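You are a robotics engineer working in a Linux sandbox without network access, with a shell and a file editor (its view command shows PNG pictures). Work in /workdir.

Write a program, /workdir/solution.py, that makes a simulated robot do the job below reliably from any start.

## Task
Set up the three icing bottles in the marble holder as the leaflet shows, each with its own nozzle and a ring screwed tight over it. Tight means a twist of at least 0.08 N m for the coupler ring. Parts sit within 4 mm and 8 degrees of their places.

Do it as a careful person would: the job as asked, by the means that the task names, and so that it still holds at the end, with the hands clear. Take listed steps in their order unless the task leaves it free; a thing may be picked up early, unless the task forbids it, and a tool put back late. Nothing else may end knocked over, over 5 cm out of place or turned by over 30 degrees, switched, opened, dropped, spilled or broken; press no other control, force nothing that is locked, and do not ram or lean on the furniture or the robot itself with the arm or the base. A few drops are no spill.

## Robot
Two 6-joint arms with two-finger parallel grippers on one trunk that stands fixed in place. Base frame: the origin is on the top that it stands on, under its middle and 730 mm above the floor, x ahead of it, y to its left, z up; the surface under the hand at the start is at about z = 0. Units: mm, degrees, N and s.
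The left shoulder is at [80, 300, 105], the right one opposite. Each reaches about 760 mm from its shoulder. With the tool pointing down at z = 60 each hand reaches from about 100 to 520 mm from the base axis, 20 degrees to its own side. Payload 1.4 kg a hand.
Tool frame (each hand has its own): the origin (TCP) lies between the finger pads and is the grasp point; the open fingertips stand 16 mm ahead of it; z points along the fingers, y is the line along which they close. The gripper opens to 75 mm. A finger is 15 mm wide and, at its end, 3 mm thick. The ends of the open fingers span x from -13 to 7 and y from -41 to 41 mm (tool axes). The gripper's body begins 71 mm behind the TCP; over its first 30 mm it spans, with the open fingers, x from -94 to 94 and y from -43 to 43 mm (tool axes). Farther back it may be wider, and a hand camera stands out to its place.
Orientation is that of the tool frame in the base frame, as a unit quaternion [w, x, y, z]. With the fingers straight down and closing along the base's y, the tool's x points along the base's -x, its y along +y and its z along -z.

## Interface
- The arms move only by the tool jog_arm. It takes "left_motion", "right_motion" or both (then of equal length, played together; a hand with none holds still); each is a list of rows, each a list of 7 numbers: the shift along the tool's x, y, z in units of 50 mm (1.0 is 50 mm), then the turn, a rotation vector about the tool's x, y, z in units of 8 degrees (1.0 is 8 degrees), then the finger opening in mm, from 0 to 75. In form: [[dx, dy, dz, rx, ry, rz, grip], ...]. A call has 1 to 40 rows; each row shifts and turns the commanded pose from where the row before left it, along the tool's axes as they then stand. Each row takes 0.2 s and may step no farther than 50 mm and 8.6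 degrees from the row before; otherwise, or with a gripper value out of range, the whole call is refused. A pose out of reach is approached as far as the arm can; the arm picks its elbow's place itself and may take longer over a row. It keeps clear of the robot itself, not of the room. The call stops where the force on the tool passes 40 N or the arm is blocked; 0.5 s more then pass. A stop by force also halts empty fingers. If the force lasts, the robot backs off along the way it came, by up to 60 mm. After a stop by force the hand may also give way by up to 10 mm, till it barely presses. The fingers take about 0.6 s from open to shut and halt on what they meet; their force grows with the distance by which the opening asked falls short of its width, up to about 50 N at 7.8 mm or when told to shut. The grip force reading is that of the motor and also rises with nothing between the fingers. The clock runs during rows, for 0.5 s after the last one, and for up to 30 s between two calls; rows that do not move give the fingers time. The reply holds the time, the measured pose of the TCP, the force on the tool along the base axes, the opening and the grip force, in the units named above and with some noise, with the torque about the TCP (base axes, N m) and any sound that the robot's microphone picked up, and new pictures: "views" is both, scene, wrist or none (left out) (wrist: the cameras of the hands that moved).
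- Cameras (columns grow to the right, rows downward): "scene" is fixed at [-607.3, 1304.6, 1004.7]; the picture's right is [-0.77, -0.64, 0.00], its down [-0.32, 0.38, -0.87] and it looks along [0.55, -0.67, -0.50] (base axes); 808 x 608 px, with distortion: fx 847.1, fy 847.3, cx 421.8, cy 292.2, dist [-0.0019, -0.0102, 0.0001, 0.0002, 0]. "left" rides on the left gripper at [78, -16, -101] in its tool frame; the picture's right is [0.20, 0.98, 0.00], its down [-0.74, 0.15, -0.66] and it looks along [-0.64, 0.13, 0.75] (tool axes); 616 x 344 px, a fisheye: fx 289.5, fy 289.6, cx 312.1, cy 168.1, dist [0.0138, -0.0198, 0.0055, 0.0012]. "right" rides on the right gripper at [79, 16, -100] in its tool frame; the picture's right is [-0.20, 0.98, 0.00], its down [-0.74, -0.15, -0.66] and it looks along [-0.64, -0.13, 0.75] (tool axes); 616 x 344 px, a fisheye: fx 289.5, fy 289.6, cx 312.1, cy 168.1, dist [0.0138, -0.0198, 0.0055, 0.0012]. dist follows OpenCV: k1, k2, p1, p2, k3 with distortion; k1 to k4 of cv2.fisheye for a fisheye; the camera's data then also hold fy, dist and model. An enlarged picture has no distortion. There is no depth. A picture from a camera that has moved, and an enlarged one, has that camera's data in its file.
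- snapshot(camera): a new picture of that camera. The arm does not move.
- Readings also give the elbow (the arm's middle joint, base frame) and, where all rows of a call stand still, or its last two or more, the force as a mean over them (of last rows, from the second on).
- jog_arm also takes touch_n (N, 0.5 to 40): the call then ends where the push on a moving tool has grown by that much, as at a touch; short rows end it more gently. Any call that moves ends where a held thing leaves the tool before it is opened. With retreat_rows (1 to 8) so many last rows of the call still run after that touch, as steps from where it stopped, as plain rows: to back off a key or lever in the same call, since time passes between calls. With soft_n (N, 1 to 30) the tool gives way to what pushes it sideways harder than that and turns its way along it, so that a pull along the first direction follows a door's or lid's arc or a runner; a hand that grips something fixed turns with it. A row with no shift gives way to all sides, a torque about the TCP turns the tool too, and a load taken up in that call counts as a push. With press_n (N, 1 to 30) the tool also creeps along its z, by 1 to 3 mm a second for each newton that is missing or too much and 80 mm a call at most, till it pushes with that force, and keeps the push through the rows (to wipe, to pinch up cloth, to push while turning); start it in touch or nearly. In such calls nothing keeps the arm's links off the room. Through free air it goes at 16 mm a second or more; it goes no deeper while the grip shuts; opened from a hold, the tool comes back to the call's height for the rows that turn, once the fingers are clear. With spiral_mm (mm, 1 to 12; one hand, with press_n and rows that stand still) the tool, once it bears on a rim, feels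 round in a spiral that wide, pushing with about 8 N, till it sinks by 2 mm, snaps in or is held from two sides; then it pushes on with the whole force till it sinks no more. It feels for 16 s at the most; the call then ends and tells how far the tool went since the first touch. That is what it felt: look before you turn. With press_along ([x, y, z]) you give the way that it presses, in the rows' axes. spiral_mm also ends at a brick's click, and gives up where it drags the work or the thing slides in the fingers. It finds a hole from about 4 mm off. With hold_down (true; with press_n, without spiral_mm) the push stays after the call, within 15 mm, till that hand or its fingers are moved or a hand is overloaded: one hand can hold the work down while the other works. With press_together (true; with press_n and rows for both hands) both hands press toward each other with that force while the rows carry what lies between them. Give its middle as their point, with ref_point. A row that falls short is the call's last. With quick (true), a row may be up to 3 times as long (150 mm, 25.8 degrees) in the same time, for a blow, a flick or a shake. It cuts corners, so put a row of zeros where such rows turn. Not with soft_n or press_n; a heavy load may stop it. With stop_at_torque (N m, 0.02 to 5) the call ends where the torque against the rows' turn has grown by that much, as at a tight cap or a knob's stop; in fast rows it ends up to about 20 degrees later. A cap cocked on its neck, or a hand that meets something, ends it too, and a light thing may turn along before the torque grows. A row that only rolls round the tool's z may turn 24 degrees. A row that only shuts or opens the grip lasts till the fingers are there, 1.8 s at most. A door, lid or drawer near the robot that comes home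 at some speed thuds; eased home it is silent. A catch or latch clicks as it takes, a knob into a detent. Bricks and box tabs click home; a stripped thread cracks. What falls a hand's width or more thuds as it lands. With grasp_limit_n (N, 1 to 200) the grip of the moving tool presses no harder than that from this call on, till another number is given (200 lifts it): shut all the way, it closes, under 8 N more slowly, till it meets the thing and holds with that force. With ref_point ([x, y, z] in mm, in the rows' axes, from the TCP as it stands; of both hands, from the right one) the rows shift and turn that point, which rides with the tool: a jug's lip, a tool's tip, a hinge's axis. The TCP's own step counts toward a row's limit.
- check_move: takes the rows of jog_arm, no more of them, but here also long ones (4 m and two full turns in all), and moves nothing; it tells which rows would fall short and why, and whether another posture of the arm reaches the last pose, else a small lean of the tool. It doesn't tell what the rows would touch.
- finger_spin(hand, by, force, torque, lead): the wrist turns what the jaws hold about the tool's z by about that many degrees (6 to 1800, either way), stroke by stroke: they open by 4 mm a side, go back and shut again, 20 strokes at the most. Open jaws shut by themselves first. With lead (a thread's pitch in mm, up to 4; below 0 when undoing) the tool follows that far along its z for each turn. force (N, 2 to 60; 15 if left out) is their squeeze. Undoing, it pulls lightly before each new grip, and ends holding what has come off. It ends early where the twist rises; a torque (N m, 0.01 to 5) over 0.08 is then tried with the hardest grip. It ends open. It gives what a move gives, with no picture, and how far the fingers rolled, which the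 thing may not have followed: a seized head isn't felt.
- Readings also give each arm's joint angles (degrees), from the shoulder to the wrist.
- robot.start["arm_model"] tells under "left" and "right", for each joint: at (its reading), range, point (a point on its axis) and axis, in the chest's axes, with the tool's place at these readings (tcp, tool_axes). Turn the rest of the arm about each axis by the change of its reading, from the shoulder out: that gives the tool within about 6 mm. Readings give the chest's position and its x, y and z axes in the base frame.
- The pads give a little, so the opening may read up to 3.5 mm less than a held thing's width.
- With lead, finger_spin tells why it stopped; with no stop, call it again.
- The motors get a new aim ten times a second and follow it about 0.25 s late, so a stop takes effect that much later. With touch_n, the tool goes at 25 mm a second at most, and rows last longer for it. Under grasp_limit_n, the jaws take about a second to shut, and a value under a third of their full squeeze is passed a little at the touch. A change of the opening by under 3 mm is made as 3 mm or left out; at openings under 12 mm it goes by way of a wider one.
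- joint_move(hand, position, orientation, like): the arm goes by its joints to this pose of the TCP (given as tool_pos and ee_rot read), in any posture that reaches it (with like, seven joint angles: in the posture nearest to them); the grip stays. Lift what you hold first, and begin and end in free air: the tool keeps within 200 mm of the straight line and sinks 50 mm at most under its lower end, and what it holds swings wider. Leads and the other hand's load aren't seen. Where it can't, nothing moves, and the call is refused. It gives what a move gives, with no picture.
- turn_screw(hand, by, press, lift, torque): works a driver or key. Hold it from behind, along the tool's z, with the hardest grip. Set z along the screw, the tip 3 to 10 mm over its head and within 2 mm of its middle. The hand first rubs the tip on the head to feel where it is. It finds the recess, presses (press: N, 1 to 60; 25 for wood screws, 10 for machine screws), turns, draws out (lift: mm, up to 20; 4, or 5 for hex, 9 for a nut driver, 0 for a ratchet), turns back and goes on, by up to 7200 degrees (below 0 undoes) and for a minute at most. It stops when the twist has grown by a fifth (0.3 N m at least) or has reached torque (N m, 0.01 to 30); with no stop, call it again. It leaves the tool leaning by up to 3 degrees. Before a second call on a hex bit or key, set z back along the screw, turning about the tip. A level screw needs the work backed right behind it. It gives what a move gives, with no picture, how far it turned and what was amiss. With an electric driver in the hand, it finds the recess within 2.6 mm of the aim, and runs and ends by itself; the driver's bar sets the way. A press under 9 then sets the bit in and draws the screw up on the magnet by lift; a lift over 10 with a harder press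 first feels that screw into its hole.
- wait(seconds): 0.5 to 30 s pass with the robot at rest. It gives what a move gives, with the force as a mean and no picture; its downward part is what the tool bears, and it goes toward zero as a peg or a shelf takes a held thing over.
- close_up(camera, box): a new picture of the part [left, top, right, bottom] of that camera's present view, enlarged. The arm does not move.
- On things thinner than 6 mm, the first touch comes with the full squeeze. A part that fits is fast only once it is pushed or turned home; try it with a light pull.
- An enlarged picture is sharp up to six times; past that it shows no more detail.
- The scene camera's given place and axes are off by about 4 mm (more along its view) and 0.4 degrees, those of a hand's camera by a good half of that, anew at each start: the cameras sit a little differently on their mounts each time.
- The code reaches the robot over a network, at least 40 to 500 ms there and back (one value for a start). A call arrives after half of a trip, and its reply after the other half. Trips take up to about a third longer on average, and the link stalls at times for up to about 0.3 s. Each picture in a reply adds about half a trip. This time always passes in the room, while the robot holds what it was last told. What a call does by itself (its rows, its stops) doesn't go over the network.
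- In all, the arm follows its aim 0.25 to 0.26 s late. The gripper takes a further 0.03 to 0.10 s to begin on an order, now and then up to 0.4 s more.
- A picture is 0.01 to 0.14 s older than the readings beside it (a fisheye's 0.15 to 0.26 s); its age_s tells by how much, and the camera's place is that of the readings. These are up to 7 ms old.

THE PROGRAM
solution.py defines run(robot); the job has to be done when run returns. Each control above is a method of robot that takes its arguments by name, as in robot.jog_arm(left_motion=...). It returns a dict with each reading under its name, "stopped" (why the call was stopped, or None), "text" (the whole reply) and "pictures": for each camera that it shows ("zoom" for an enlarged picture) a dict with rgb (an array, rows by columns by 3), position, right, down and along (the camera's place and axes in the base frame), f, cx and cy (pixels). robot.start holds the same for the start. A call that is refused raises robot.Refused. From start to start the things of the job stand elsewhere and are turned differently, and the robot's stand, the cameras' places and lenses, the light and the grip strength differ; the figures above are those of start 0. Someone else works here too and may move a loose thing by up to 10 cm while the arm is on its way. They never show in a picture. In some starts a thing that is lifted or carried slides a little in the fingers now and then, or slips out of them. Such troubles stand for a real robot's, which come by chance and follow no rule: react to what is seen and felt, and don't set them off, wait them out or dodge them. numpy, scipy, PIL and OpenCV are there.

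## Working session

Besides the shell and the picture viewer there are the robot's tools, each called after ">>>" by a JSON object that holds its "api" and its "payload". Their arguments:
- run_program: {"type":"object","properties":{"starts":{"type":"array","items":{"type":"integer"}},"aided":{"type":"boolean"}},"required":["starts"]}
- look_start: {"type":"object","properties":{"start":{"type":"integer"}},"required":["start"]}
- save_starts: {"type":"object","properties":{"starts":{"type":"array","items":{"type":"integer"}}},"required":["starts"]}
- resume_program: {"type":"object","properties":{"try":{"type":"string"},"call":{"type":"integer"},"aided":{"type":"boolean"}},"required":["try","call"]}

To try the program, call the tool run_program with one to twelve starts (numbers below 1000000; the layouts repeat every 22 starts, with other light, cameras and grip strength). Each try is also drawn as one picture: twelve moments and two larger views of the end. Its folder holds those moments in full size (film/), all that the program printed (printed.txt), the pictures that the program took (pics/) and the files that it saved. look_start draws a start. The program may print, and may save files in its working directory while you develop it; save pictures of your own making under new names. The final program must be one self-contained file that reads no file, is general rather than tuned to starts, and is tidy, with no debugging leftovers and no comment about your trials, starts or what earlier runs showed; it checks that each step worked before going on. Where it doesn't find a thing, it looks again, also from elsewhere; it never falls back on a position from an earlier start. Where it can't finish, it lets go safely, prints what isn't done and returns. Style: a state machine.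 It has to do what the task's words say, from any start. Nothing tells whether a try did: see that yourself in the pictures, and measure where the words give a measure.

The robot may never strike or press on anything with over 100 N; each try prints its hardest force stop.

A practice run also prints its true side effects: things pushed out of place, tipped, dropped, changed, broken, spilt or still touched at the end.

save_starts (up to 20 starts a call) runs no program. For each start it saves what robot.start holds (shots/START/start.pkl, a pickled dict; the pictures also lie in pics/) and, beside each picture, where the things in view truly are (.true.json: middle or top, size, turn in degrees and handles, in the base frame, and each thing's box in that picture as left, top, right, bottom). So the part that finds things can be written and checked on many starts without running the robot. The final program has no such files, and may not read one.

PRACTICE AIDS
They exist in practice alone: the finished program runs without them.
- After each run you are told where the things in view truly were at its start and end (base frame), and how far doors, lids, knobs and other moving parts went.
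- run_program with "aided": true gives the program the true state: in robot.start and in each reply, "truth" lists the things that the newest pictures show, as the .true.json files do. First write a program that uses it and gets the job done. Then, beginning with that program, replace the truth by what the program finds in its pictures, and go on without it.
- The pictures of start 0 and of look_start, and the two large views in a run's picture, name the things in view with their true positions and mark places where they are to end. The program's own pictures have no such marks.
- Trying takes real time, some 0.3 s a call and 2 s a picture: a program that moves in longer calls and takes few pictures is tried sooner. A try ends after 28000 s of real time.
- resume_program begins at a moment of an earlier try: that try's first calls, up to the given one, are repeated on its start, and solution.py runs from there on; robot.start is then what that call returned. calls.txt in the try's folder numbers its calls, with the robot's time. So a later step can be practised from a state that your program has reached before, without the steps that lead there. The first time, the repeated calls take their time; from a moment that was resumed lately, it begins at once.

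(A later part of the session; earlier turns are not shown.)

```bash
cd /workdir && cat src/p3_vision.py src/p4_kinematics.py src/p5_belief.py
```

```text
# -------------------------------------------------------------------------------- vision

MAP_CELL = 3.0
MAP_XY = np.stack(np.meshgrid(np.arange(-200, 930, MAP_CELL), np.arange(-870, 870, MAP_CELL),
                              indexing="ij"), -1)


def sample(image, pixels):
    """Bilinear lookup; pixels outside the picture give zero."""
    grid = pixels.astype(np.float32).reshape(len(pixels), -1, 2)
    return cv2.remap(image, grid, None, cv2.INTER_LINEAR).reshape(pixels.shape[:-1] + image.shape[2:])


def blur(image, sigma):
    return cv2.GaussianBlur(image.astype(np.float32), (0, 0), sigma)


def reported_pose(picture):
    axes = np.c_[picture["right"], picture["down"], picture["along"]]
    return frame(picture["position"], Rotation.from_matrix(axes).as_matrix())


class View:
    """A picture, the camera it was taken by, and the robot's own parts that may be in it."""

    def __init__(self, camera, picture, lens=np.eye(4), scale=1.0):
        self.camera, self.lens = camera, lens
        self.locate(camera.pose)
        self.focal = np.array([picture["f"], picture.get("fy", picture["f"])]) * scale
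        self.centre = (np.array([picture["cx"], picture["cy"]]) + .5) * scale - .5
        self.fisheye = picture.get("model") == "fisheye"
        self.distortion = picture.get("dist", np.zeros(4))
        self.rgb = blur(cv2.resize(np.asarray(picture["rgb"]), None, fx=scale, fy=scale,
                                   interpolation=cv2.INTER_AREA), 0.7)
        self.size = np.array(self.rgb.shape[1::-1])
        self.log = np.log(self.rgb + 20)
        self.slopes, self.masks = {}, {}

    def locate(self, camera_pose, shapes=(), balls=np.zeros((0, 4))):
        self.pose = camera_pose @ self.lens
        self.eye, self.shapes, self.balls = self.pose[:3, 3], list(shapes), balls

    def project(self, points):
        local = (points - self.eye) @ self.pose[:3, :3]
        radius, k = np.hypot(local[..., 0], local[..., 1]) + 1e-9, self.distortion
        if self.fisheye:
            t = np.minimum(np.arctan2(radius, local[..., 2]), 1.5)
            t = t * (1 + t**2 * (k[0] + t**2 * (k[1] + t**2 * (k[2] + t**2 * k[3]))))
        else:
            t = np.minimum(radius / np.maximum(local[..., 2], 1e-6), 4)
            square = np.minimum(t**2, 1)
            t = t * (1 + square * (k[0] + square * k[1]))
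        return self.centre + self.focal * local[..., :2] * (t / radius)[..., None]

    def pixel_size(self, point):
        return norm(point - self.eye) / self.focal[0]

    def resolves(self, shape, point):
        return shape.radius > 14 * self.pixel_size(point)

    def within(self, pixels, border=4):
        inside = ((pixels >= border) & (pixels < self.size - border)).all(-1)
        return inside & (not self.fisheye or norm(pixels - self.centre, axis=-1) < .5 * self.size[0])

    def sees(self, points, others):
        """Which points are in the picture and hidden by neither the robot nor the other things."""
        clear = self.within(self.project(points))
        for shape, pose in self.shapes + others:
            clear &= ~shape.hides(pose, self.eye, points, 1.0)
        rays, to_balls = unit(points - self.eye), self.balls[:, :3] - self.eye
        along = np.clip(rays @ to_balls.T, 0, norm(points - self.eye, axis=1)[:, None])
        gap = norm(rays[:, None] * along[..., None] - to_balls, axis=-1)
        return clear & (gap > self.balls[:, 3]).all(1)

    def edge_strength(self, pixels, normals, contrast, sigma):
        """How well the picture shows an edge of the given direction and contrast at the pixels."""
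        if sigma not in self.slopes:
            smooth = blur(self.log, sigma) if sigma else self.log
            self.slopes[sigma] = [cv2.Sobel(smooth, cv2.CV_32F, *way) * (1 + sigma / 2) / 8
                                  for way in ((1, 0), (0, 1))]
        right, down = (sample(slope, pixels) for slope in self.slopes[sigma])
        nx, ny = normals.astype(np.float32).T[..., None, None]
        across, along = right * nx + down * ny, down * nx - right * ny
        expected = -np.einsum("nsc,nc->ns", across, contrast.astype(np.float32))
        total, sideways = (np.einsum("nsc,nsc->ns", v, v) for v in (across, along))
        unexpected = np.where(contrast.any(1), .25, 1.5)[:, None] * np.sqrt(total)
        return np.maximum(expected, unexpected) * (total / (total + 2 * sideways + 1e-9))**2

    def mask(self, paint):
        """Where the picture shows a paint, or the table.  Hues are taken against the table's."""
        if not self.masks:
            red, green, blue = np.moveaxis(np.log(self.rgb + 8), -1, 0)
            warm, leafy, light = red - blue, green - (red + blue) / 2, (red + green + blue) / 3
            bluish = (warm < -.15) & (light > 3.9) & (np.abs(leafy) < .18)
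            if bluish.mean() > .02:
                warm, leafy, light = (c - np.median(c[bluish]) for c in (warm, leafy, light))
            else:
                warm, light = warm + .4, light - np.median(light)
            grey = (warm > .2) & (warm < .8) & (np.abs(leafy + .04) < .13)
            self.masks = {
                "table": (np.abs(warm) < .2) & (np.abs(leafy) < .07) & (light > -.7),
                "pink": (leafy < -.19) & (warm > .4),
                "yellow": (warm > .9) & (leafy > .05) & (red > green - .1),
                "gold": (warm > .65) & (leafy > .02) & (red > green - .1),
                "green": (leafy > .16) & (green > red + .12),
                "black": light < -.8,
                "white": grey & (light > -.25),
                "marble": grey,
                "silver": (light > -.9) & ((warm < .75) | (leafy < 0)),
                "detail": np.clip(norm(blur(self.log, .7) - blur(self.log, 2.2), axis=-1) * 40 - .6, 0, 1)}
            self.masks["paper"] = ~self.masks["table"]
        return self.masks[paint].astype(np.float32)

    def plan(self, image, z):
        """The image laid out on the table's map, as if all it shows were at this height."""
        points = np.dstack([MAP_XY, np.full(MAP_XY.shape[:2], float(z))])
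        pixels = self.project(points)
        return sample(image, pixels) * (self.within(pixels) & (unit(self.eye - points)[..., 2] > .2))

    def uncovered(self, others):
        """An image that is 0 on the robot and on the other things, and 1 elsewhere."""
        image = np.ones(self.rgb.shape[:2], np.float32)
        ball = unit(corners(*[(-1, -.4, .4, 1)] * 3))
        bodies = [row[:3] + row[3] * ball for row in self.balls if norm(row[:3] - self.eye) > row[3]]
        bodies += [apply(pose, solid.points + 4 * unit(solid.points - solid.points.mean(0)))
                   for shape, pose in self.shapes + others for solid in shape.solids]
        for points in bodies:
            if (unit(points - self.eye) @ self.pose[:3, 2]).mean() > .25:
                cv2.fillConvexPoly(image, cv2.convexHull(self.project(points).astype(np.int32)), 0)
        return image


@dataclass
class Sighting:
    pose: np.ndarray
    match: float = 0.0      # share of the outline in view that lies on edges of the picture
    shown: float = 0.0      # share of the outline that is in view
    information: np.ndarray = None
    paint: float = 0.0      # share of the thing that shows its colour
    surprise: float = 0.0   # by how many standard deviations it is off the expected pose


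class Outline:
    """A shape's visible outline at a pose, in a view."""

    def __init__(self, view, shape, pose, others, most=400):
        edges = shape.outline(pose, view.eye)
        clear = view.sees(apply(pose, edges[:, 0]), others)
        edges = edges[clear][::clear.sum() // most + 1]
        self.shown, self.count, self.contrast = clear.mean(), len(edges), edges[:, 5]
        points = apply(pose, edges[:, 0])
        self.pixels = view.project(points)
        shift = np.stack([view.project(points + .01 * axis) - self.pixels for axis in np.eye(3)], -1) * 100
        along, outward = (np.einsum("npk,nk->np", shift, edges[:, k] @ pose[:3, :3].T) for k in (1, 2))
        self.weight = np.minimum(norm(along, axis=1) * view.pixel_size(pose[:3, 3]), 1)
        self.normals = unit(along[:, ::-1] * (1, -1))
        self.normals *= np.where((self.normals * outward).sum(1) < 0, -1, 1)[:, None]
        # How each pixel moves with a small step of the pose.
        self.motion = np.concatenate([shift, np.cross((points - pose[:3, 3])[:, None], shift)], -1)

    def across(self, distances):
        return self.pixels[:, None] + self.normals[:, None] * distances[..., None]

    def match(self, strength):
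        return self.weight @ np.tanh(strength / .02) / self.weight.sum()


def rough_poses(view, shape, guess, spread, others, keep):
    """Slides the outline over the picture, for a number of poses drawn around the guess."""
    outline = Outline(view, shape, guess, others, 90)
    if outline.count < 8:
        return []
    slide = outline.motion.mean(0)
    scatter = slide @ spread @ slide.T + np.eye(2)
    gain = spread @ slide.T @ inv(scatter)
    reach = min(2.5 * np.sqrt(np.linalg.eigvalsh(scatter)[-1]), 120)
    step = max(2, int(np.ceil(reach / 18)))
    ticks = np.arange(-(reach // step), reach // step + 1) * step
    shifts = np.stack(np.meshgrid(ticks, ticks), -1).reshape(-1, 2)
    unlikely = ((shifts @ inv(scatter)) * shifts).sum(1)
    shifts, unlikely = shifts[unlikely < 8], unlikely[unlikely < 8]
    draws = np.random.default_rng(0).multivariate_normal(np.zeros(6), spread, 40)
    draws = np.vstack([np.zeros(6), draws - draws @ slide.T @ gain.T])
    change = np.einsum("np,npk,dk->dn", outline.normals, outline.motion, draws)
    tried, found = [], []
    for draw, moved in zip(draws, change):
        if any(np.std(moved - other) < .55 * step for other in tried):
            continue
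        tried.append(moved)
        variant = Outline(view, shape, nudged(guess, draw), others, 90)
        if variant.count >= 8:
            strength = view.edge_strength(variant.pixels[:, None] + shifts, variant.normals,
                                          variant.contrast, .6 * step)
            score = variant.match(strength / 2) - .008 * unlikely
            found.append((score.max(), nudged(guess, draw + gain @ shifts[score.argmax()])))
    return [pose for _, pose in sorted(found, key=lambda item: -item[0])[:keep]]


def refine(view, shape, pose, guess, spread, others):
    """Pulls the outline onto the picture's edges, with the guess as a prior."""
    prior, window = inv(spread), np.arange(-2.5, 2.6, .5)
    for reach in (5, 4, 3, 2, 2, 1.5, 1.5):
        outline = Outline(view, shape, pose, others)
        if outline.count < 8:
            return Sighting(guess)
        steps = np.arange(-2 * reach, 2 * reach + .1, .5)
        strength = view.edge_strength(outline.across(steps), outline.normals, outline.contrast, 0)
        best = (strength * np.exp(-.5 * (steps / reach)**2)).argmax(1)
        miss = steps[best]
        for _ in range(2):
            colours = sample(view.rgb, outline.across(miss[:, None] + window))
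            jump = (colours[:, 8] - colours[:, 2])[:, None]
            slope = np.maximum((np.diff(colours, axis=1) * jump).sum(-1), 0)**2 + 1e-9
            miss = miss + slope @ (window[1:] - .25) / slope.sum(1)
        weight = outline.weight * np.tanh(strength[np.arange(len(best)), best] / .02)**2
        weight = 2 * weight / (1 + (miss / (.35 * reach))**2)
        rows = np.einsum("np,npk->nk", outline.normals, outline.motion)
        # Blur can move all edges outward or inward alike; that says nothing of the pose.
        weighted = rows.T * weight - np.outer(rows.T @ weight, weight) / (weight.sum() + 8)
        information = weighted @ rows
        pull = weighted @ miss - prior @ offset(pose, guess)
        pose = nudged(pose, np.linalg.solve(information + prior, pull))
    on_edge = strength[np.arange(len(best)), best] * (np.abs(miss) < 1.3)
    return Sighting(pose, outline.match(on_edge), outline.shown, information)


def measure(view, shape, guess, spread, others=(), keep=3):
    """The pose near the guess at which the shape's outline fits the view best."""
    others = list(others)
    fits = [refine(view, shape, pose, guess, spread, others)
            for pose in rough_poses(view, shape, guess, spread, others, keep)]
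    return max(fits, key=lambda fit: fit.match, default=Sighting(guess))


def paint_share(view, shape, pose, others):
    """How much of the shape's main solid shows its paint."""
    main, *rest = shape.solids
    points = .8 * shape.edges[shape.owner == 0, 0][::3] + .2 * main.points.mean(0)
    for solid in rest:
        points = points[~solid.hides(apply(inv(pose), view.eye), points, 0)]
    points = apply(pose, points)[view.sees(apply(pose, points), others)]
    return sample(view.mask(main.paint), view.project(points)).mean() if len(points) > 8 else 1.0


def table_share(view, shape, pose, clear):
    """How much of a band around the shape shows the table, where the view is clear."""
    pixels, size = view.project(apply(pose, shape.points)), view.pixel_size(pose[:3, 3])
    sides = ConvexHull(pixels, qhull_options="QJ").equations
    ticks = np.linspace(pixels.min(0) - 18 / size, pixels.max(0) + 18 / size, 30)
    grid = np.stack(np.meshgrid(*ticks.T), -1)
    gap = (grid @ sides[:, :2].T + sides[:, 2]).max(-1) * size
    band = ((gap > 5) & (gap < 18)) * (1.03 - sample(1 - clear, grid))
    return (sample(view.mask("table"), grid) * band).sum() / (band.sum() + 1e-6)


def peaks(plan, size, floor, most):
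    """Places on the map where a patch of about this size stands out, the strongest first."""
    sigma = size / MAP_CELL / 3
    relief = blur(plan, sigma) - blur(plan, 2.5 * sigma)
    window = np.ones((2 * int(2 * sigma) + 1,) * 2, np.uint8)
    top = (relief == cv2.dilate(relief, window)) & (relief > floor)
    return MAP_XY[top][np.argsort(-relief[top])[:most]]


def spot_poses(view, shape, slack):
    """Poses on the table at which the shape's coloured spots fall on such spots of the view."""
    model = np.array([complex(*point[:2]) for _, point in shape.spots])
    seen = [peaks(view.plan(view.mask(paint), point[2]), 18, .08, 14) @ (1, 1j)
            for paint, point in shape.spots]
    found = {}
    for i, j in itertools.combinations(range(len(model)), 2):
        for a, b in itertools.product(seen[i], seen[j]):
            spin = (b - a) / (model[j] - model[i])
            if abs(abs(spin) - 1) * abs(model[j] - model[i]) > slack:
                continue
            expected = a + spin * (model - model[i])
            nearest = np.array([min(places, key=lambda p: abs(p - at), default=np.inf)
                                for places, at in zip(seen, expected)])
            hit = np.abs(nearest - expected) < slack
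            ours, theirs = model[hit], nearest[hit]
            angle = np.angle(np.vdot(ours - ours.mean(), theirs - theirs.mean()))
            origins = theirs - ours * np.exp(1j * angle)
            if 2 * hit.sum() >= len(model):
                pose = frame((origins.mean().real, origins.mean().imag, 0), turn(2, angle))
                found[tuple(theirs)] = (origins.std() / slack - hit.sum(), pose)
    return [pose for _, pose in sorted(found.values(), key=lambda item: item[0])[:4]]


# ---------------------------------------------------------------------------- kinematics

SIDES = {"left": 1, "right": -1}
JOINT_AXES = (2, 1, 1, 1, 2, 0)
LINKS = np.array([(20, 0, 105), (0, 0, 264), (245, 0, 60), (74, 0, 0), (0, 0, 0), (166.3, 0, -44)])
FLANGE = np.array([(0, 0, 1), (0, 1, 0), (-1, 0, 0)], float)
JOINTS_LOW = np.array([-140, -70, -61, -85, -82, -113]) * DEG
JOINTS_HIGH = np.array([140, 110, 80, 85, 82, 113]) * DEG
DRAWN_IN = np.array([0, -30, 0, 80, 0, 0]) * DEG
PINCH = np.array([-1.0, 0, 8])      # where the pads meet a part, in the tool frame
WIDE_OPEN = 75.0

# The robot as balls (x, y, z, radius): links in their own frames, the hand in the tool frame.
UPPER_ARM_BALLS = np.linspace((0, 0, 0, 42), (0, 0, 264, 42), 7)
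FOREARM_BALLS = np.linspace((40, 0, 55, 38), (215, 0, 60, 31), 6)
WRIST_BALLS = np.array([(0, 0, 0, 38), (40, 0, 10, 34), (85, 0, 0, 34), (74, 0, 65, 40)])
PALM_BALLS = np.array([(-44, 0, z, 33) for z in (-110, -135)]
                      + [(x, y, -80, 17) for x in (-80, -44, -8) for y in (-30, 0, 30)])
CAMERA_BALLS = np.array([(85, -18, -111, 18), (60, -15, -116, 9), (38, -12, -119, 8), (14, -9, -122, 8)])
FINGER_BALLS = np.array([(x, y, z, radius) for y, z, radius, xs in (
    (1.5, 13, 3, (3.5, -3)), (2.5, 2, 4, (3, -13)), (4, -11, 5, (2, -12, -25)),
    (7, -25, 7, (0, -20, -40)), (11, -42, 10, (-3, -30, -58)), (13, -60, 12, (-5, -32, -58, -84)))
    for x in xs])
MAST_BALLS = np.vstack([np.linspace((0, 0, 70, 32), (-165, 0, 546, 32), 14),
                        [(0, 0, 20, 56), (-163, 0, 610, 35), (-130, 0, 670, 75)]])


def foot(side):
    return np.array([60.0, 300.0 * side, 0])


def parked(side):
    return np.r_[30 * DEG * side, DRAWN_IN[1:]]


def camera_mount(side):
    right, along = np.array([.2024 * side, .9793, 0]), np.array([-.6432, .1333 * side, .754])
    return frame((78.3, -16.2 * side, -101), np.c_[right, np.cross(along, right), along])


def joints_of(side, degrees):
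    """The six joint angles used here, from the seven that the robot reads."""
    a = np.asarray(degrees, float)
    return np.array([-side * a[0], a[1], a[3] - 90, a[4], side * (a[5] - 90), -side * a[6]]) * DEG


def link_poses(side, joints):
    """The poses of the six links and, last, of the tool."""
    place, rot, poses = foot(side), np.eye(3), []
    for k, axis in enumerate(JOINT_AXES):
        rot = rot @ turn(axis, joints[..., k])
        poses.append(frame(place, rot))
        place = place + rot @ LINKS[k]
    return poses + [frame(place, rot @ FLANGE)]


def tool_pose(side, joints):
    return link_poses(side, joints)[-1]


def solve_joints(side, pose):
    """Inverse kinematics with the elbow up; NaN where the pose is out of reach."""
    rot = pose[..., :3, :3] @ FLANGE.T
    wrist = pose[..., :3, 3] - rot @ LINKS[5] - foot(side) - LINKS[0, 2] * UP
    yaw = np.arctan2(wrist[..., 1], wrist[..., 0])
    rest = turn(2, -yaw) @ rot
    swing = np.arcsin(np.clip(rest[..., 1, 0], -1, 1))
    pitch = (np.arctan2(-rest[..., 2, 0], rest[..., 0, 0]) + np.pi / 2) % (2 * np.pi) - np.pi / 2
    roll = np.arctan2(-rest[..., 1, 2], rest[..., 1, 1])
    out = np.hypot(wrist[..., 0], wrist[..., 1]) - LINKS[0, 0] - LINKS[3, 0] * np.cos(pitch)
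    rise = wrist[..., 2] + LINKS[3, 0] * np.sin(pitch)
    upper, fore = norm(LINKS[1:3], axis=1)
    cosine = (out**2 + rise**2 - upper**2 - fore**2) / (2 * upper * fore)
    bend = np.arccos(np.where(np.abs(cosine) <= 1, cosine, np.nan))
    shoulder = np.arctan2(out, rise) - np.arctan2(fore * np.sin(bend), upper + fore * np.cos(bend))
    elbow = bend + np.arctan2(LINKS[2, 2], LINKS[2, 0]) - np.pi / 2
    return np.stack([yaw, shoulder, elbow, pitch - shoulder - elbow, swing, roll], -1)


def hand_balls(side, gap):
    fingers = [(FINGER_BALLS + (0, gap / 2, 0, 0)) * (1, way, 1, 1) for way in (1, -1)]
    return np.vstack([PALM_BALLS, CAMERA_BALLS * (1, side, 1, 1)] + fingers)


def place_balls(pose, balls):
    centres = balls[:, :3] @ np.swapaxes(pose[..., :3, :3], -1, -2) + pose[..., None, :3, 3]
    return np.concatenate([centres, np.broadcast_to(balls[:, 3:], centres.shape[:-1] + (1,))], -1)


def link_balls(poses):
    return np.concatenate([place_balls(pose, balls) for pose, balls in
                           zip(poses[1:], (UPPER_ARM_BALLS, FOREARM_BALLS, WRIST_BALLS))], -2)


def arm_balls(side, joints, gap):
    poses = link_poses(side, joints)
    return np.vstack([link_balls(poses), place_balls(poses[-1], hand_balls(side, gap))])


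# -------------------------------------------------------------------------------- belief

# Trust in a thing's place: it goes up with each look that shows the thing, and down with each miss.
MISSING, DOUBTFUL, KNOWN, CHECKED = range(4)


class Belief:
    """A Kalman filter over all that is known by sight: things, cameras and joint errors."""

    def __init__(self):
        self.unknowns, self.spread = [], np.zeros((0, 0))

    def update(self, levers, spread, surprise, information):
        """Takes in a pose that was fitted with this spread as its prior."""
        reach = self.spread @ levers.T
        steps = reach @ np.linalg.solve(spread, surprise)
        gained = reach @ np.linalg.solve(np.eye(6) + information @ spread, information) @ reach.T
        self.spread -= (gained + gained.T) / 2
        for unknown in self.unknowns:
            value, step = unknown.value, steps[unknown.slot]
            unknown.value = nudged(value, step) if value.ndim == 2 else value + step


class Unknown:
    """Six numbers of the belief: a pose, or an angle for each joint."""

    def __init__(self, belief, value, spread):
        self.belief, self.slot = belief, slice(len(belief.spread), len(belief.spread) + 6)
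        belief.unknowns.append(self)
        belief.spread = np.pad(belief.spread, (0, 6))
        self.reset(value, spread)

    def reset(self, value, spread, keep=0.0):
        self.value = value
        self.belief.spread[self.slot] *= keep
        self.belief.spread[:, self.slot] *= keep
        self.belief.spread[self.slot, self.slot] += spread


class Body(Unknown):
    """A pose in the base frame, or in the frame of what carries it: an arm or another body."""

    def __init__(self, belief, value, spread, carrier=None):
        super().__init__(belief, value, spread)
        self.carrier = carrier

    @property
    def pose(self):
        return self.carrier.pose @ self.value if self.carrier else self.value

    def levers(self, point):
        """How a frame that rides on this body at the point moves with each number of the belief."""
        rows = self.carrier.levers(point) if self.carrier else np.zeros((6, len(self.belief.spread)))
        axes = self.carrier.pose[:3, :3] if self.carrier else np.eye(3)
        swing = np.cross(axes.T, point - self.pose[:3, 3]).T
        rows[:, self.slot] = np.block([[axes, swing], [np.zeros((3, 3)), axes]])
        return rows


class Thing(Body):
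    def __init__(self, belief, name, shape):
        super().__init__(belief, frame(), doubt(1, 1))
        self.name, self.kind, self.shape = name, name.split()[-1], shape
        self.trust = MISSING
        self.last_known = None  # its pose when it was last trusted
        self.vain_looks = 0     # looks for it since then
        self.fallen = False     # whether it may lie any way up
        self.pocket = None      # the colour of the pocket that it is set up in

    @property
    def found(self):
        return self.trust > MISSING

    @property
    def middle(self):
        return apply(self.pose, self.shape.middle)

    def put(self, value, spread, carrier=None, trust=KNOWN):
        self.reset(value, spread)
        self.carrier, self.trust = carrier, trust
```

```bash
cd /workdir && cat src/p6_arm.py src/p7_planning.py
```

```text
# ---------------------------------------------------------------------------------- arms

class Setback(Exception):
    """A step did not go as it should."""


class Arm:
    """One arm.  Its joints and poses are the true ones: the readings, corrected by sight."""

    def __init__(self, robot, name, belief):
        self.robot, self.name, self.side = robot, name, SIDES[name]
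        self.zero = Unknown(belief, np.zeros(6), np.diag(np.repeat([1.2, 2.2], 3) * DEG)**2)
        self.play = Unknown(belief, np.zeros(6), np.zeros((6, 6)))
        self.camera = Body(belief, camera_mount(self.side), doubt(2, .3), self)
        self.read(robot.start)
        self.aim, self.grip, self.last_look = self.reading, WIDE_OPEN, self.reading
        self.viewpoints = deque(maxlen=8)
        # Friction holds each joint back by its drag; its aim is also off by a steady bias.
        self.drag, self.bias = np.array([.2, .55, .4, .3, .35, .3]) * DEG, np.zeros(6)

    def read(self, reply):
        self.reply = reply
        rot = Rotation.from_quat(np.roll(self.sensed("ee_rot"), -1)).as_matrix()
        steady = solve_joints(self.side, frame(self.sensed("tool_pos"), rot))
        noisy = joints_of(self.side, self.sensed("joint angles"))
        self.reading = steady if (np.abs(steady - noisy) < 2 * DEG).all() else noisy

    def sensed(self, what):
        return self.reply[f"{self.name}_{what}"]

    @property
    def gap(self):
        return self.sensed("finger_gap")

    @property
    def error(self):
        return self.zero.value + self.play.value

    @property
    def joints(self):
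        return self.reading + self.error

    @property
    def pose(self):
        return tool_pose(self.side, self.joints)

    def levers(self, point):
        """How a frame that rides on the tool at the point moves with each number of the belief."""
        rows = np.zeros((6, len(self.zero.belief.spread)))
        rows[:, self.zero.slot] = rows[:, self.play.slot] = np.transpose(
            [np.r_[np.cross(link[:3, k], point - link[:3, 3]), link[:3, k]]
             for link, k in zip(link_poses(self.side, self.joints), JOINT_AXES)])
        return rows

    def forget_play(self):
        """What sag and backlash did at the last look holds less the farther the arm has gone."""
        keep = .9 * np.exp(-norm(self.reading - self.last_look) / (60 * DEG))
        self.play.reset(keep * self.play.value, np.eye(6) * (1 - keep**2) * (.3 * DEG)**2, keep)
        self.last_look = self.reading

    def solve(self, poses, pivots, most, step=4 * DEG):
        """Joints for tool poses, and how far the hand has to lean out about the pivots for them."""
        joints, leans = np.full((len(poses), 6), np.nan), np.full(len(poses), np.inf)
        axes = unit(np.cross(pivots - foot(self.side), UP))
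        for angle in np.arange(0, most + 1e-6, step):
            todo = np.flatnonzero(np.isinf(leans))
            if not len(todo):
                break
            rot = Rotation.from_rotvec(axes[todo] * angle).as_matrix()
            tried = solve_joints(self.side, frame(pivots[todo], rot) @ frame(-pivots[todo]) @ poses[todo])
            fits = ((tried - self.error > JOINTS_LOW) & (tried - self.error < JOINTS_HIGH)).all(1)
            joints[todo[fits]], leans[todo[fits]] = tried[fits], angle
        return joints, leans

    def jog(self, aims, **options):
        """Sends the motors through these aims, one row each.  Returns why it stopped, if it did."""
        for first in range(0, len(aims), 40):
            part = aims[first:first + 40]
            poses = tool_pose(self.side, np.vstack([self.aim, part]))
            steps = inv(poses[:-1]) @ poses[1:]
            spins = Rotation.from_matrix(steps[:, :3, :3]).as_rotvec()
            rows = np.c_[steps[:, :3, 3] / 50, spins / (8 * DEG), np.full(len(part), self.grip)]
            self.read(self.robot.jog_arm(**{f"{self.name}_motion": rows.tolist()}, **options))
            if self.reply["stopped"]:
                self.aim = self.reading
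                return self.reply["stopped"]
            self.aim = part[-1]
        return None

    def paced(self, path, pace):
        """Points along a path of joints, at most the pace (mm) and a like turn apart."""
        fine = np.vstack([np.linspace(a, b, 20) for a, b in zip(path, path[1:])])
        poses = tool_pose(self.side, fine)
        steps = inv(poses[:-1]) @ poses[1:]
        spins = Rotation.from_matrix(steps[:, :3, :3]).magnitude()
        rows = np.r_[0, np.cumsum(np.maximum(norm(steps[:, :3, 3], axis=1), 260 * spins))] / pace
        ticks = np.linspace(0, rows[-1], int(rows[-1]) + 2)[1:]
        return np.transpose([np.interp(ticks, rows, angles) for angles in fine.T])

    def follow(self, path, pace, **options):
        """Goes through the joint positions, aiming ahead of each joint by its drag."""
        points = self.paced(np.vstack([self.joints, path]), pace) - self.error
        lead, aims = np.clip(self.aim - self.bias - self.reading, -self.drag, self.drag), [self.aim]
        for before, point in zip(np.vstack([self.reading, points]), points):
            lead = np.clip(lead + 10 * (point - before), -self.drag, self.drag)
            aims.extend(self.paced([aims[-1], point + self.bias + lead], 38))
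        stopped = self.jog(aims[1:] + [aims[-1], points[-1] + self.bias], **options)
        self.lead, self.short = lead, points[-1] - self.reading
        return stopped

    def travel(self, path, pace=32):
        """Follows a path through free air, and learns the friction from where it ends."""
        stopped = self.follow(path, pace)
        if stopped:
            raise Setback(f"the {self.name} arm was stopped: {stopped}")
        short = np.clip(self.short, -DEG, DEG)
        self.bias = self.bias + .45 * short
        self.drag = np.clip(self.drag + .15 * short * self.lead / self.drag, .1 * DEG, 1.5 * DEG)

    def line(self, target, pivot=PINCH):
        """Joint positions that take a point of the tool straight to where it is at the target."""
        start = self.pose @ frame(pivot)
        step = offset(target @ frame(pivot), start)
        poses = np.array([nudged(start, step * share) for share in np.linspace(0, 1, 7)[1:]])
        joints, leans = self.solve(poses @ frame(-pivot), poses[:, :3, 3], 35 * DEG, .5 * DEG)
        if np.isinf(leans).any():
            raise Setback(f"the {self.name} arm does not reach its place")
        return joints

    def settle(self, target, pivot=PINCH, within=1.2):
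        """Goes straight to the target and corrects until the pivot is within so many mm."""
        self.travel(self.line(target, pivot), 12)
        for _ in range(4):
            miss = apply(self.pose, pivot) - apply(target, pivot)
            if norm(miss * (1, 1, .6)) < within:
                break
            self.travel(self.line(frame(.25 * miss) @ target, pivot), 12)

    def set_grip(self, opening, force=200):
        self.grip = opening
        self.jog([self.aim] * 4, grasp_limit_n=force)


# ------------------------------------------------------------------------------ planning

MARGIN = 18.0           # clearance kept on the way
AMPLE = 40.0            # clearance beyond this makes no difference
TRAVEL_HEIGHT = 130.0   # the hand and its load pass over anything that may stand on the table
SET_DOWN_COST = 6.0
ENTRY = {"bottle": 42.0, "nozzle": 24.0, "ring": 58.0}      # a part enters its seat from this high
SYMMETRY = {"bottle": 4, "nozzle": 24, "ring": 24}
FIXTURES = [block for side in SIDES.values() for block in (
    Block.upright(38, 102, 0, 12, at=foot(side)[:2]), Block.post(48, 0, 110, foot(side)[:2]))]
FIXTURES.append(Block.post(52, 0, 70))
SPREADING = (hand_balls(1, 1) - hand_balls(1, 0))[:, 1]     # how the hand's balls move as it opens


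@dataclass
class Grip:
    pose: np.ndarray    # of the tool, in the part's frame
    width: float
    opening: float
    force: float
    cost: float


def grips(height, width, opening, force, tilts, arounds=(0,), cost=0.0, shallow=0.0):
    """Pads at this height on the part's axis; with a tilt the camera dips toward the part's foot."""
    return [Grip(frame(height * UP, turn(2, around * DEG) @ turn(1, (90 - tilt) * DEG) @ FLANGE)
                 @ frame(-PINCH - shallow * UP), width, opening, force,
                 cost + min(((tilt - 15) / 35)**2, 2.5)) for tilt in tilts for around in arounds]


FROM_ABOVE = (-30, -20, -10, 0, 10, 20, 30, 38, 44, 49)
SIDE_ON = (-75, -60, -50, -42, 55, 62, 70, 80, 90)
FROM_BELOW = (131, 137, -125, -131, -137, -160, 180)
GRIPS = {"bottle": grips(70, 42, 70, 25, FROM_ABOVE) + grips(62, 42, 60, 45, SIDE_ON)
         + grips(35, 42, 60, 45, (-120, -105, -90, 105, 120, 132, 141), cost=1)
         + grips(98, 26.5, 50, 45, (30, 40, 50, 60, 68, 74), range(0, 90, 15), 2)
         + grips(102, 26.5, 44, 45, (79, 84), range(0, 90, 6), 2)
         + grips(102, 26.5, 35, 45, (-75, -60, -48, -38, 50, 70, 90, 105, 120), range(0, 90, 15), 5, 3),
         "nozzle": grips(14, 25, 48, 12, FROM_ABOVE) + grips(12, 25, 44, 12, SIDE_ON, shallow=3),
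         "ring": grips(14, 36.5, 58, 12, FROM_ABOVE) + grips(11, 36.5, 54, 12, SIDE_ON)
         + grips(4, 36.5, 58, 12, FROM_BELOW)}
SCREW_GRIPS = grips(12, 36.5, 52, 15, range(0, 90, 8))


class Room:
    """The free space of one arm, with its fingers so far open and perhaps with a load."""

    def __init__(self, arm, blocks, gap, load=None):
        self.arm, self.blocks = arm, blocks + FIXTURES
        self.balls = np.vstack([arm_balls(-arm.side, parked(-arm.side), WIDE_OPEN), MAST_BALLS])
        self.hand = hand_balls(arm.side, gap)
        if load:
            box = np.linspace(load.shape.points.min(0), load.shape.points.max(0), 3).T
            self.hand = np.vstack([self.hand, np.c_[apply(load.value, corners(*box)), np.ones(27)]])

    def clearance(self, joints, wider=0.0):
        """For each row of joints, the least distance to the table, things and the robot itself.

        The fingers may be opened wider, by another amount in each row."""
        poses = link_poses(self.arm.side, joints)
        links, hand = link_balls(poses), place_balls(poses[-1], self.hand)
        hand[:, :len(SPREADING), :3] += SPREADING[:, None] * (poses[-1][:, :3, 1].T * wider).T[:, None]
        balls = np.concatenate([links[:, 3:], hand], 1)
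        points, radii = balls[..., :3].reshape(-1, 3), balls[..., 3].ravel()
        # Fingertips and loads are meant to come close to the table.
        above = points[:, 2] - radii
        free = np.minimum(np.where(radii < 5, np.minimum(4 * above + 8, above + 14), above), AMPLE) + radii
        tree = cKDTree(points, balanced_tree=False, compact_nodes=False)
        for block in self.blocks:
            near = tree.query_ball_point(block.pose[:3, 3], norm(block.half) + 2 * AMPLE)
            free[near] = np.minimum(free[near], block.distance(points[near]))
        for ball in self.balls:
            near = tree.query_ball_point(ball[:3], ball[3] + 2 * AMPLE)
            free[near] = np.minimum(free[near], norm(points[near] - ball[:3], axis=1) - ball[3] - 8)
        upper, bulky = links[:, :len(UPPER_ARM_BALLS), None], hand[:, None, self.hand[:, 3] > 11]
        own = norm(upper[..., :3] - bulky[..., :3], axis=-1) - upper[..., 3] - bulky[..., 3]
        return np.minimum((free - radii).reshape(balls.shape[:2]).min(1), own.min((1, 2)))

    def height(self, joints):
        hand = place_balls(tool_pose(self.arm.side, joints), self.hand)
        return (hand[..., 2] - hand[..., 3]).min(-1)

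    def passable(self, start, end, height=-np.inf):
        line = np.linspace(start, end, int(np.abs(end - start).max() / (2 * DEG)) + 3)
        if self.height(line).min() < height:
            return False
        free = self.clearance(line)
        return free.min() >= min(MARGIN, free[0] - 2, free[-1] - 2)

    def exits(self, joints):
        """Ways up from these joints into free air, each with its cost; the last ones draw the arm in."""
        pose = tool_pose(self.arm.side, joints)
        inward = unit((foot(self.arm.side) - pose[:3, 3]) * (1, 1, 0))
        shifts = np.array([rise * UP + pull * inward for rise in (0, 30, 60, 90, 130, 180)
                           for pull in (0, .6 * rise, 1.5 * rise, -.6 * rise)][3:])
        raised, leans = self.arm.solve(frame(shifts) @ pose, apply(pose, PINCH) + shifts, 60 * DEG)
        raised[0], leans[0] = joints, 0
        ways = [(cost, [stop]) for cost, stop in zip(norm(shifts, axis=1) + 4 * leans / DEG, raised)
                if np.isfinite(cost) and self.passable(joints, stop)]
        drawn_in = np.r_[joints[0], DRAWN_IN[1:]]
        farther = next(([(500 + cost, [stop, drawn_in])] for cost, (stop,) in ways[::-1]
                        if self.passable(stop, drawn_in)), [])
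        return [way for way in ways + farther if self.clearance(way[1][-1][None])[0] > MARGIN]

    def route(self, goal):
        """Joint positions that lead from where the arm is up, over and down to the goal."""
        pairs = sorted(itertools.product(self.exits(self.arm.joints), self.exits(goal)),
                       key=lambda pair: pair[0][0] + pair[1][0])
        for detour in ([], [DRAWN_IN]):
            for (_, rising), (_, sinking) in pairs:
                stops = [rising[-1], *detour, sinking[-1]]
                if all(self.passable(a, b, TRAVEL_HEIGHT) for a, b in zip(stops, stops[1:])):
                    return rising + detour + sinking[::-1] + [goal]
        raise Setback(f"the {self.arm.name} arm has no free way")

    def rate(self, poses, pivots, most, openings):
        """Joints for tool poses, and costs for leaning, strained joints and tight room."""
        joints, leans = self.arm.solve(poses, pivots, most)
        costs, fine = np.full(len(poses), np.inf), np.isfinite(leans)
        if fine.any():
            free = self.clearance(joints[fine], openings[fine])
            spare = np.minimum(joints[fine] - JOINTS_LOW, JOINTS_HIGH - joints[fine])
            strain = (np.clip(1 - spare / (10 * DEG), 0, 1)**2).sum(1) + joints[fine, 4:]**2 @ (.3, .1)
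            tight = np.where(free > 0, (np.maximum(18 - free, 0) / 6)**2 + np.maximum(4 - free, 0)**2, np.inf)
            costs[fine] = strain + tight + 8 * (leans[fine] / (most + 1e-6))**2
        return joints, costs


@dataclass
class Visit:
    """A way to bring a hand to a part's place."""
    cost: float
    arm: Arm
    grip: Grip
    spin: np.ndarray    # the turn by which the part's symmetry is used
    way: np.ndarray     # from the place to where the hand comes in

    def tool(self, part_pose, share=0.0):
        return frame(share * self.way) @ part_pose @ self.spin @ self.grip.pose


def visits(room, pose, choices, symmetry, entry=None):
    """For each grip, all visits to a part: to set it down from the entry's height, or else to
    come at it with it in the camera's view and lift it."""
    spins = turned(2, np.arange(symmetry) * 2 * np.pi / symmetry)
    tools = np.array([pose @ spins @ grip.pose for grip in choices]).reshape(-1, 4, 4)
    pivots = tools[:, :3, 3] + tools[:, :3, :3] @ PINCH
    if entry:
        pivots[:], ways = pose[:3, 3], np.tile(entry * UP, (len(tools), 1))
        stations = [(0 * ways, 12), (ways / 2, 20), (ways, 24)]
    else:
        dipped = tools[:, 2:3, 0] < 0
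        ways = unit(UP - 4 * tools[:, :3, 2] * dipped)
        ways *= np.clip((TRAVEL_HEIGHT + 10 - pivots[:, 2:]) / np.maximum(ways[:, 2:], .1), 70, 130)
        stations = [(0 * ways, 0), (0 * ways + 40 * UP, 28), (.4 * ways, 20), (ways, 28)]
    costs, openings = np.zeros(len(tools)), np.repeat([grip.opening for grip in choices], symmetry)
    for shifts, most in stations:
        alive = np.flatnonzero(np.isfinite(costs))
        _, rated = room.rate(frame(shifts[alive]) @ tools[alive], (pivots + shifts)[alive],
                             most * DEG, openings[alive])
        costs[alive] = np.hypot(costs[alive], rated)
    return [[Visit(costs[k] + grip.cost, room.arm, grip, spin, ways[k])
             for k, spin in enumerate(spins, index * symmetry)] for index, grip in enumerate(choices)]


def cheapest(options):
    return min(options, key=lambda option: option.cost)


@dataclass
class Transfer:
    cost: float
    part: Thing
    pick: Visit
    place: Visit
    target: np.ndarray
    pocket: str = None      # none where the part is only set down on the table


def plan_transfer(world, part, pocket, hold=None, set_down=False):
    """The first move of the cheapest way to a part's seat, if need be by way of the table.

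    A part that is in a hand already starts from that hold."""
    choices = ([hold] if hold else []) + GRIPS[part.kind]

    def best_visits(pose, entry=None, left_out=()):
        return [cheapest(options) for arm in world.arms for options in
                visits(world.room(arm, 0, [part, *left_out]), pose, choices, SYMMETRY[part.kind], entry)]

    def link(picks, places, target, further=0.0, into=None):
        return cheapest([Transfer(pick.cost + place.cost + further, part, pick, place, target, into)
                         for pick, place in zip(picks, places)])

    seat = world.seat(part.kind, pocket)
    there = best_visits(seat, ENTRY[part.kind], world.stack(pocket))
    under = world.stack(pocket) if world.at_seat(part, pocket) else ()
    here = best_visits(part.pose, left_out=under) if not hold else [
        replace(visit, cost=0 if visit.grip is hold and visit.arm is part.carrier else np.inf)
        for visit in there]
    options = [link(here, there, seat, np.inf if set_down else 0, pocket)]
    if options[0].cost > cheapest(here).cost + cheapest(there).cost + SET_DOWN_COST:
        spots = [(spot, best_visits(spot, 30), best_visits(spot)) for spot in world.free_spots(part)]
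        to_go = [link(picks, there, seat).cost for _, _, picks in spots]
        to_go = [min([cost] + [link(picks, places, spot, rest + SET_DOWN_COST).cost
                               for (spot, places, _), rest in zip(spots, to_go)])
                 for (_, _, picks), cost in zip(spots, to_go)]
        options += [link(here, places, spot, rest + SET_DOWN_COST)
                    for (spot, places, _), rest in zip(spots, to_go)]
    return cheapest(options)


def plan_laying(world, part):
    """A tool pose at which the held part just touches a free place of the table."""
    arm, tools = part.carrier, []
    for spot, pitch in itertools.product(world.free_spots(part), range(20, 111, 5)):
        x, y, _ = spot[:3, 3] - foot(arm.side)
        tool = frame(spot[:3, 3] * (1, 1, 0), turn(2, np.arctan2(y, x)) @ turn(1, pitch * DEG) @ FLANGE)
        lowest = apply(tool @ part.value, part.shape.points)[:, 2].min()
        tools.append(frame(max(1 - lowest, 19) * UP) @ tool)
    tools = np.reshape(tools, (-1, 4, 4))
    costs = world.room(arm, arm.gap).rate(tools, tools[:, :3, 3], 0, np.full(len(tools), 25))[1]
    if np.isinf(costs).all():
        raise Setback(f"the {part.name} cannot be set down")
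    return tools[np.argmin(costs + [20 * lean(tool @ part.value) for tool in tools])]


@dataclass
class Strokes:
    """The hand comes in by the visit and swings about the ring from back to forth, clockwise."""
    cost: float
    visit: Visit
    back: float
    forth: float


def plan_strokes(world, ring):
    count, options = 48, []
    openings = np.full(count, SCREW_GRIPS[0].opening)
    for arm in world.arms:
        room = world.room(arm, 0, world.stack(ring.pocket))
        for around in visits(room, ring.pose, SCREW_GRIPS, count):
            tools = np.array([visit.tool(frame(-4 * UP) @ ring.pose) for visit in around])
            joints, costs = room.rate(tools, tools[:, :3, 3], 0, openings)
            costs = np.maximum(costs, room.rate(frame(7 * UP) @ tools, tools[:, :3, 3], 0, openings)[1])
            smooth = np.abs(joints - np.roll(joints, 1, axis=0)).max(1) < 25 * DEG
            for index, visit in enumerate(around):
                fine = np.roll(smooth & (costs < 1.5 * costs.min() + 1.5), -index)
                back = np.cumprod(fine[:10]).sum() - 1
                forth = np.cumprod(fine[:-10:-1]).sum()
                if fine[0] and back + forth:
                    options.append(Strokes(visit.cost + 30 / (back + forth), visit,
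                                           back * 2 * np.pi / count, -forth * 2 * np.pi / count))
    if not options or np.isinf(cheapest(options).cost):
        raise Setback(f"no hand can turn the ring on the {ring.pocket} bottle")
    return cheapest(options)


def viewpoint(world, arm, points, distance, facing=UP):
    """Joints, in free air and unlike earlier ones, from which the hand's camera sees the points best."""
    joints = world.random.uniform((-120, -35, -55, 20, -45, -70), (120, 55, 40, 82, 45, 70), (6000, 6)) * DEG
    cameras = tool_pose(arm.side, joints) @ arm.camera.value
    rays = points - cameras[:, None, :3, 3]
    right, down, along = np.moveaxis(unit(rays) @ cameras[:, :3, :3], -1, 0)
    # The fingers fill the lower middle of the picture.
    in_view = (along > .62) & (down > -.5) & (down < .3 * np.abs(right) - .14)
    worth = in_view * np.clip(-unit(rays) @ facing, 0, .7) * np.exp(-np.log(norm(rays, axis=-1) / distance)**2)
    score = worth.mean(1)
    for earlier in arm.viewpoints:
        score *= np.tanh(norm(joints - earlier, axis=1) / (45 * DEG))
    best = np.argsort(-score)[:600]
    room = world.room(arm, WIDE_OPEN)
    safe = (room.height(joints[best]) > TRAVEL_HEIGHT + 15) & (room.clearance(joints[best]) > AMPLE - 5)
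    return (score[best[safe][0]], joints[best[safe][0]]) if safe.any() else (0.0, None)
```

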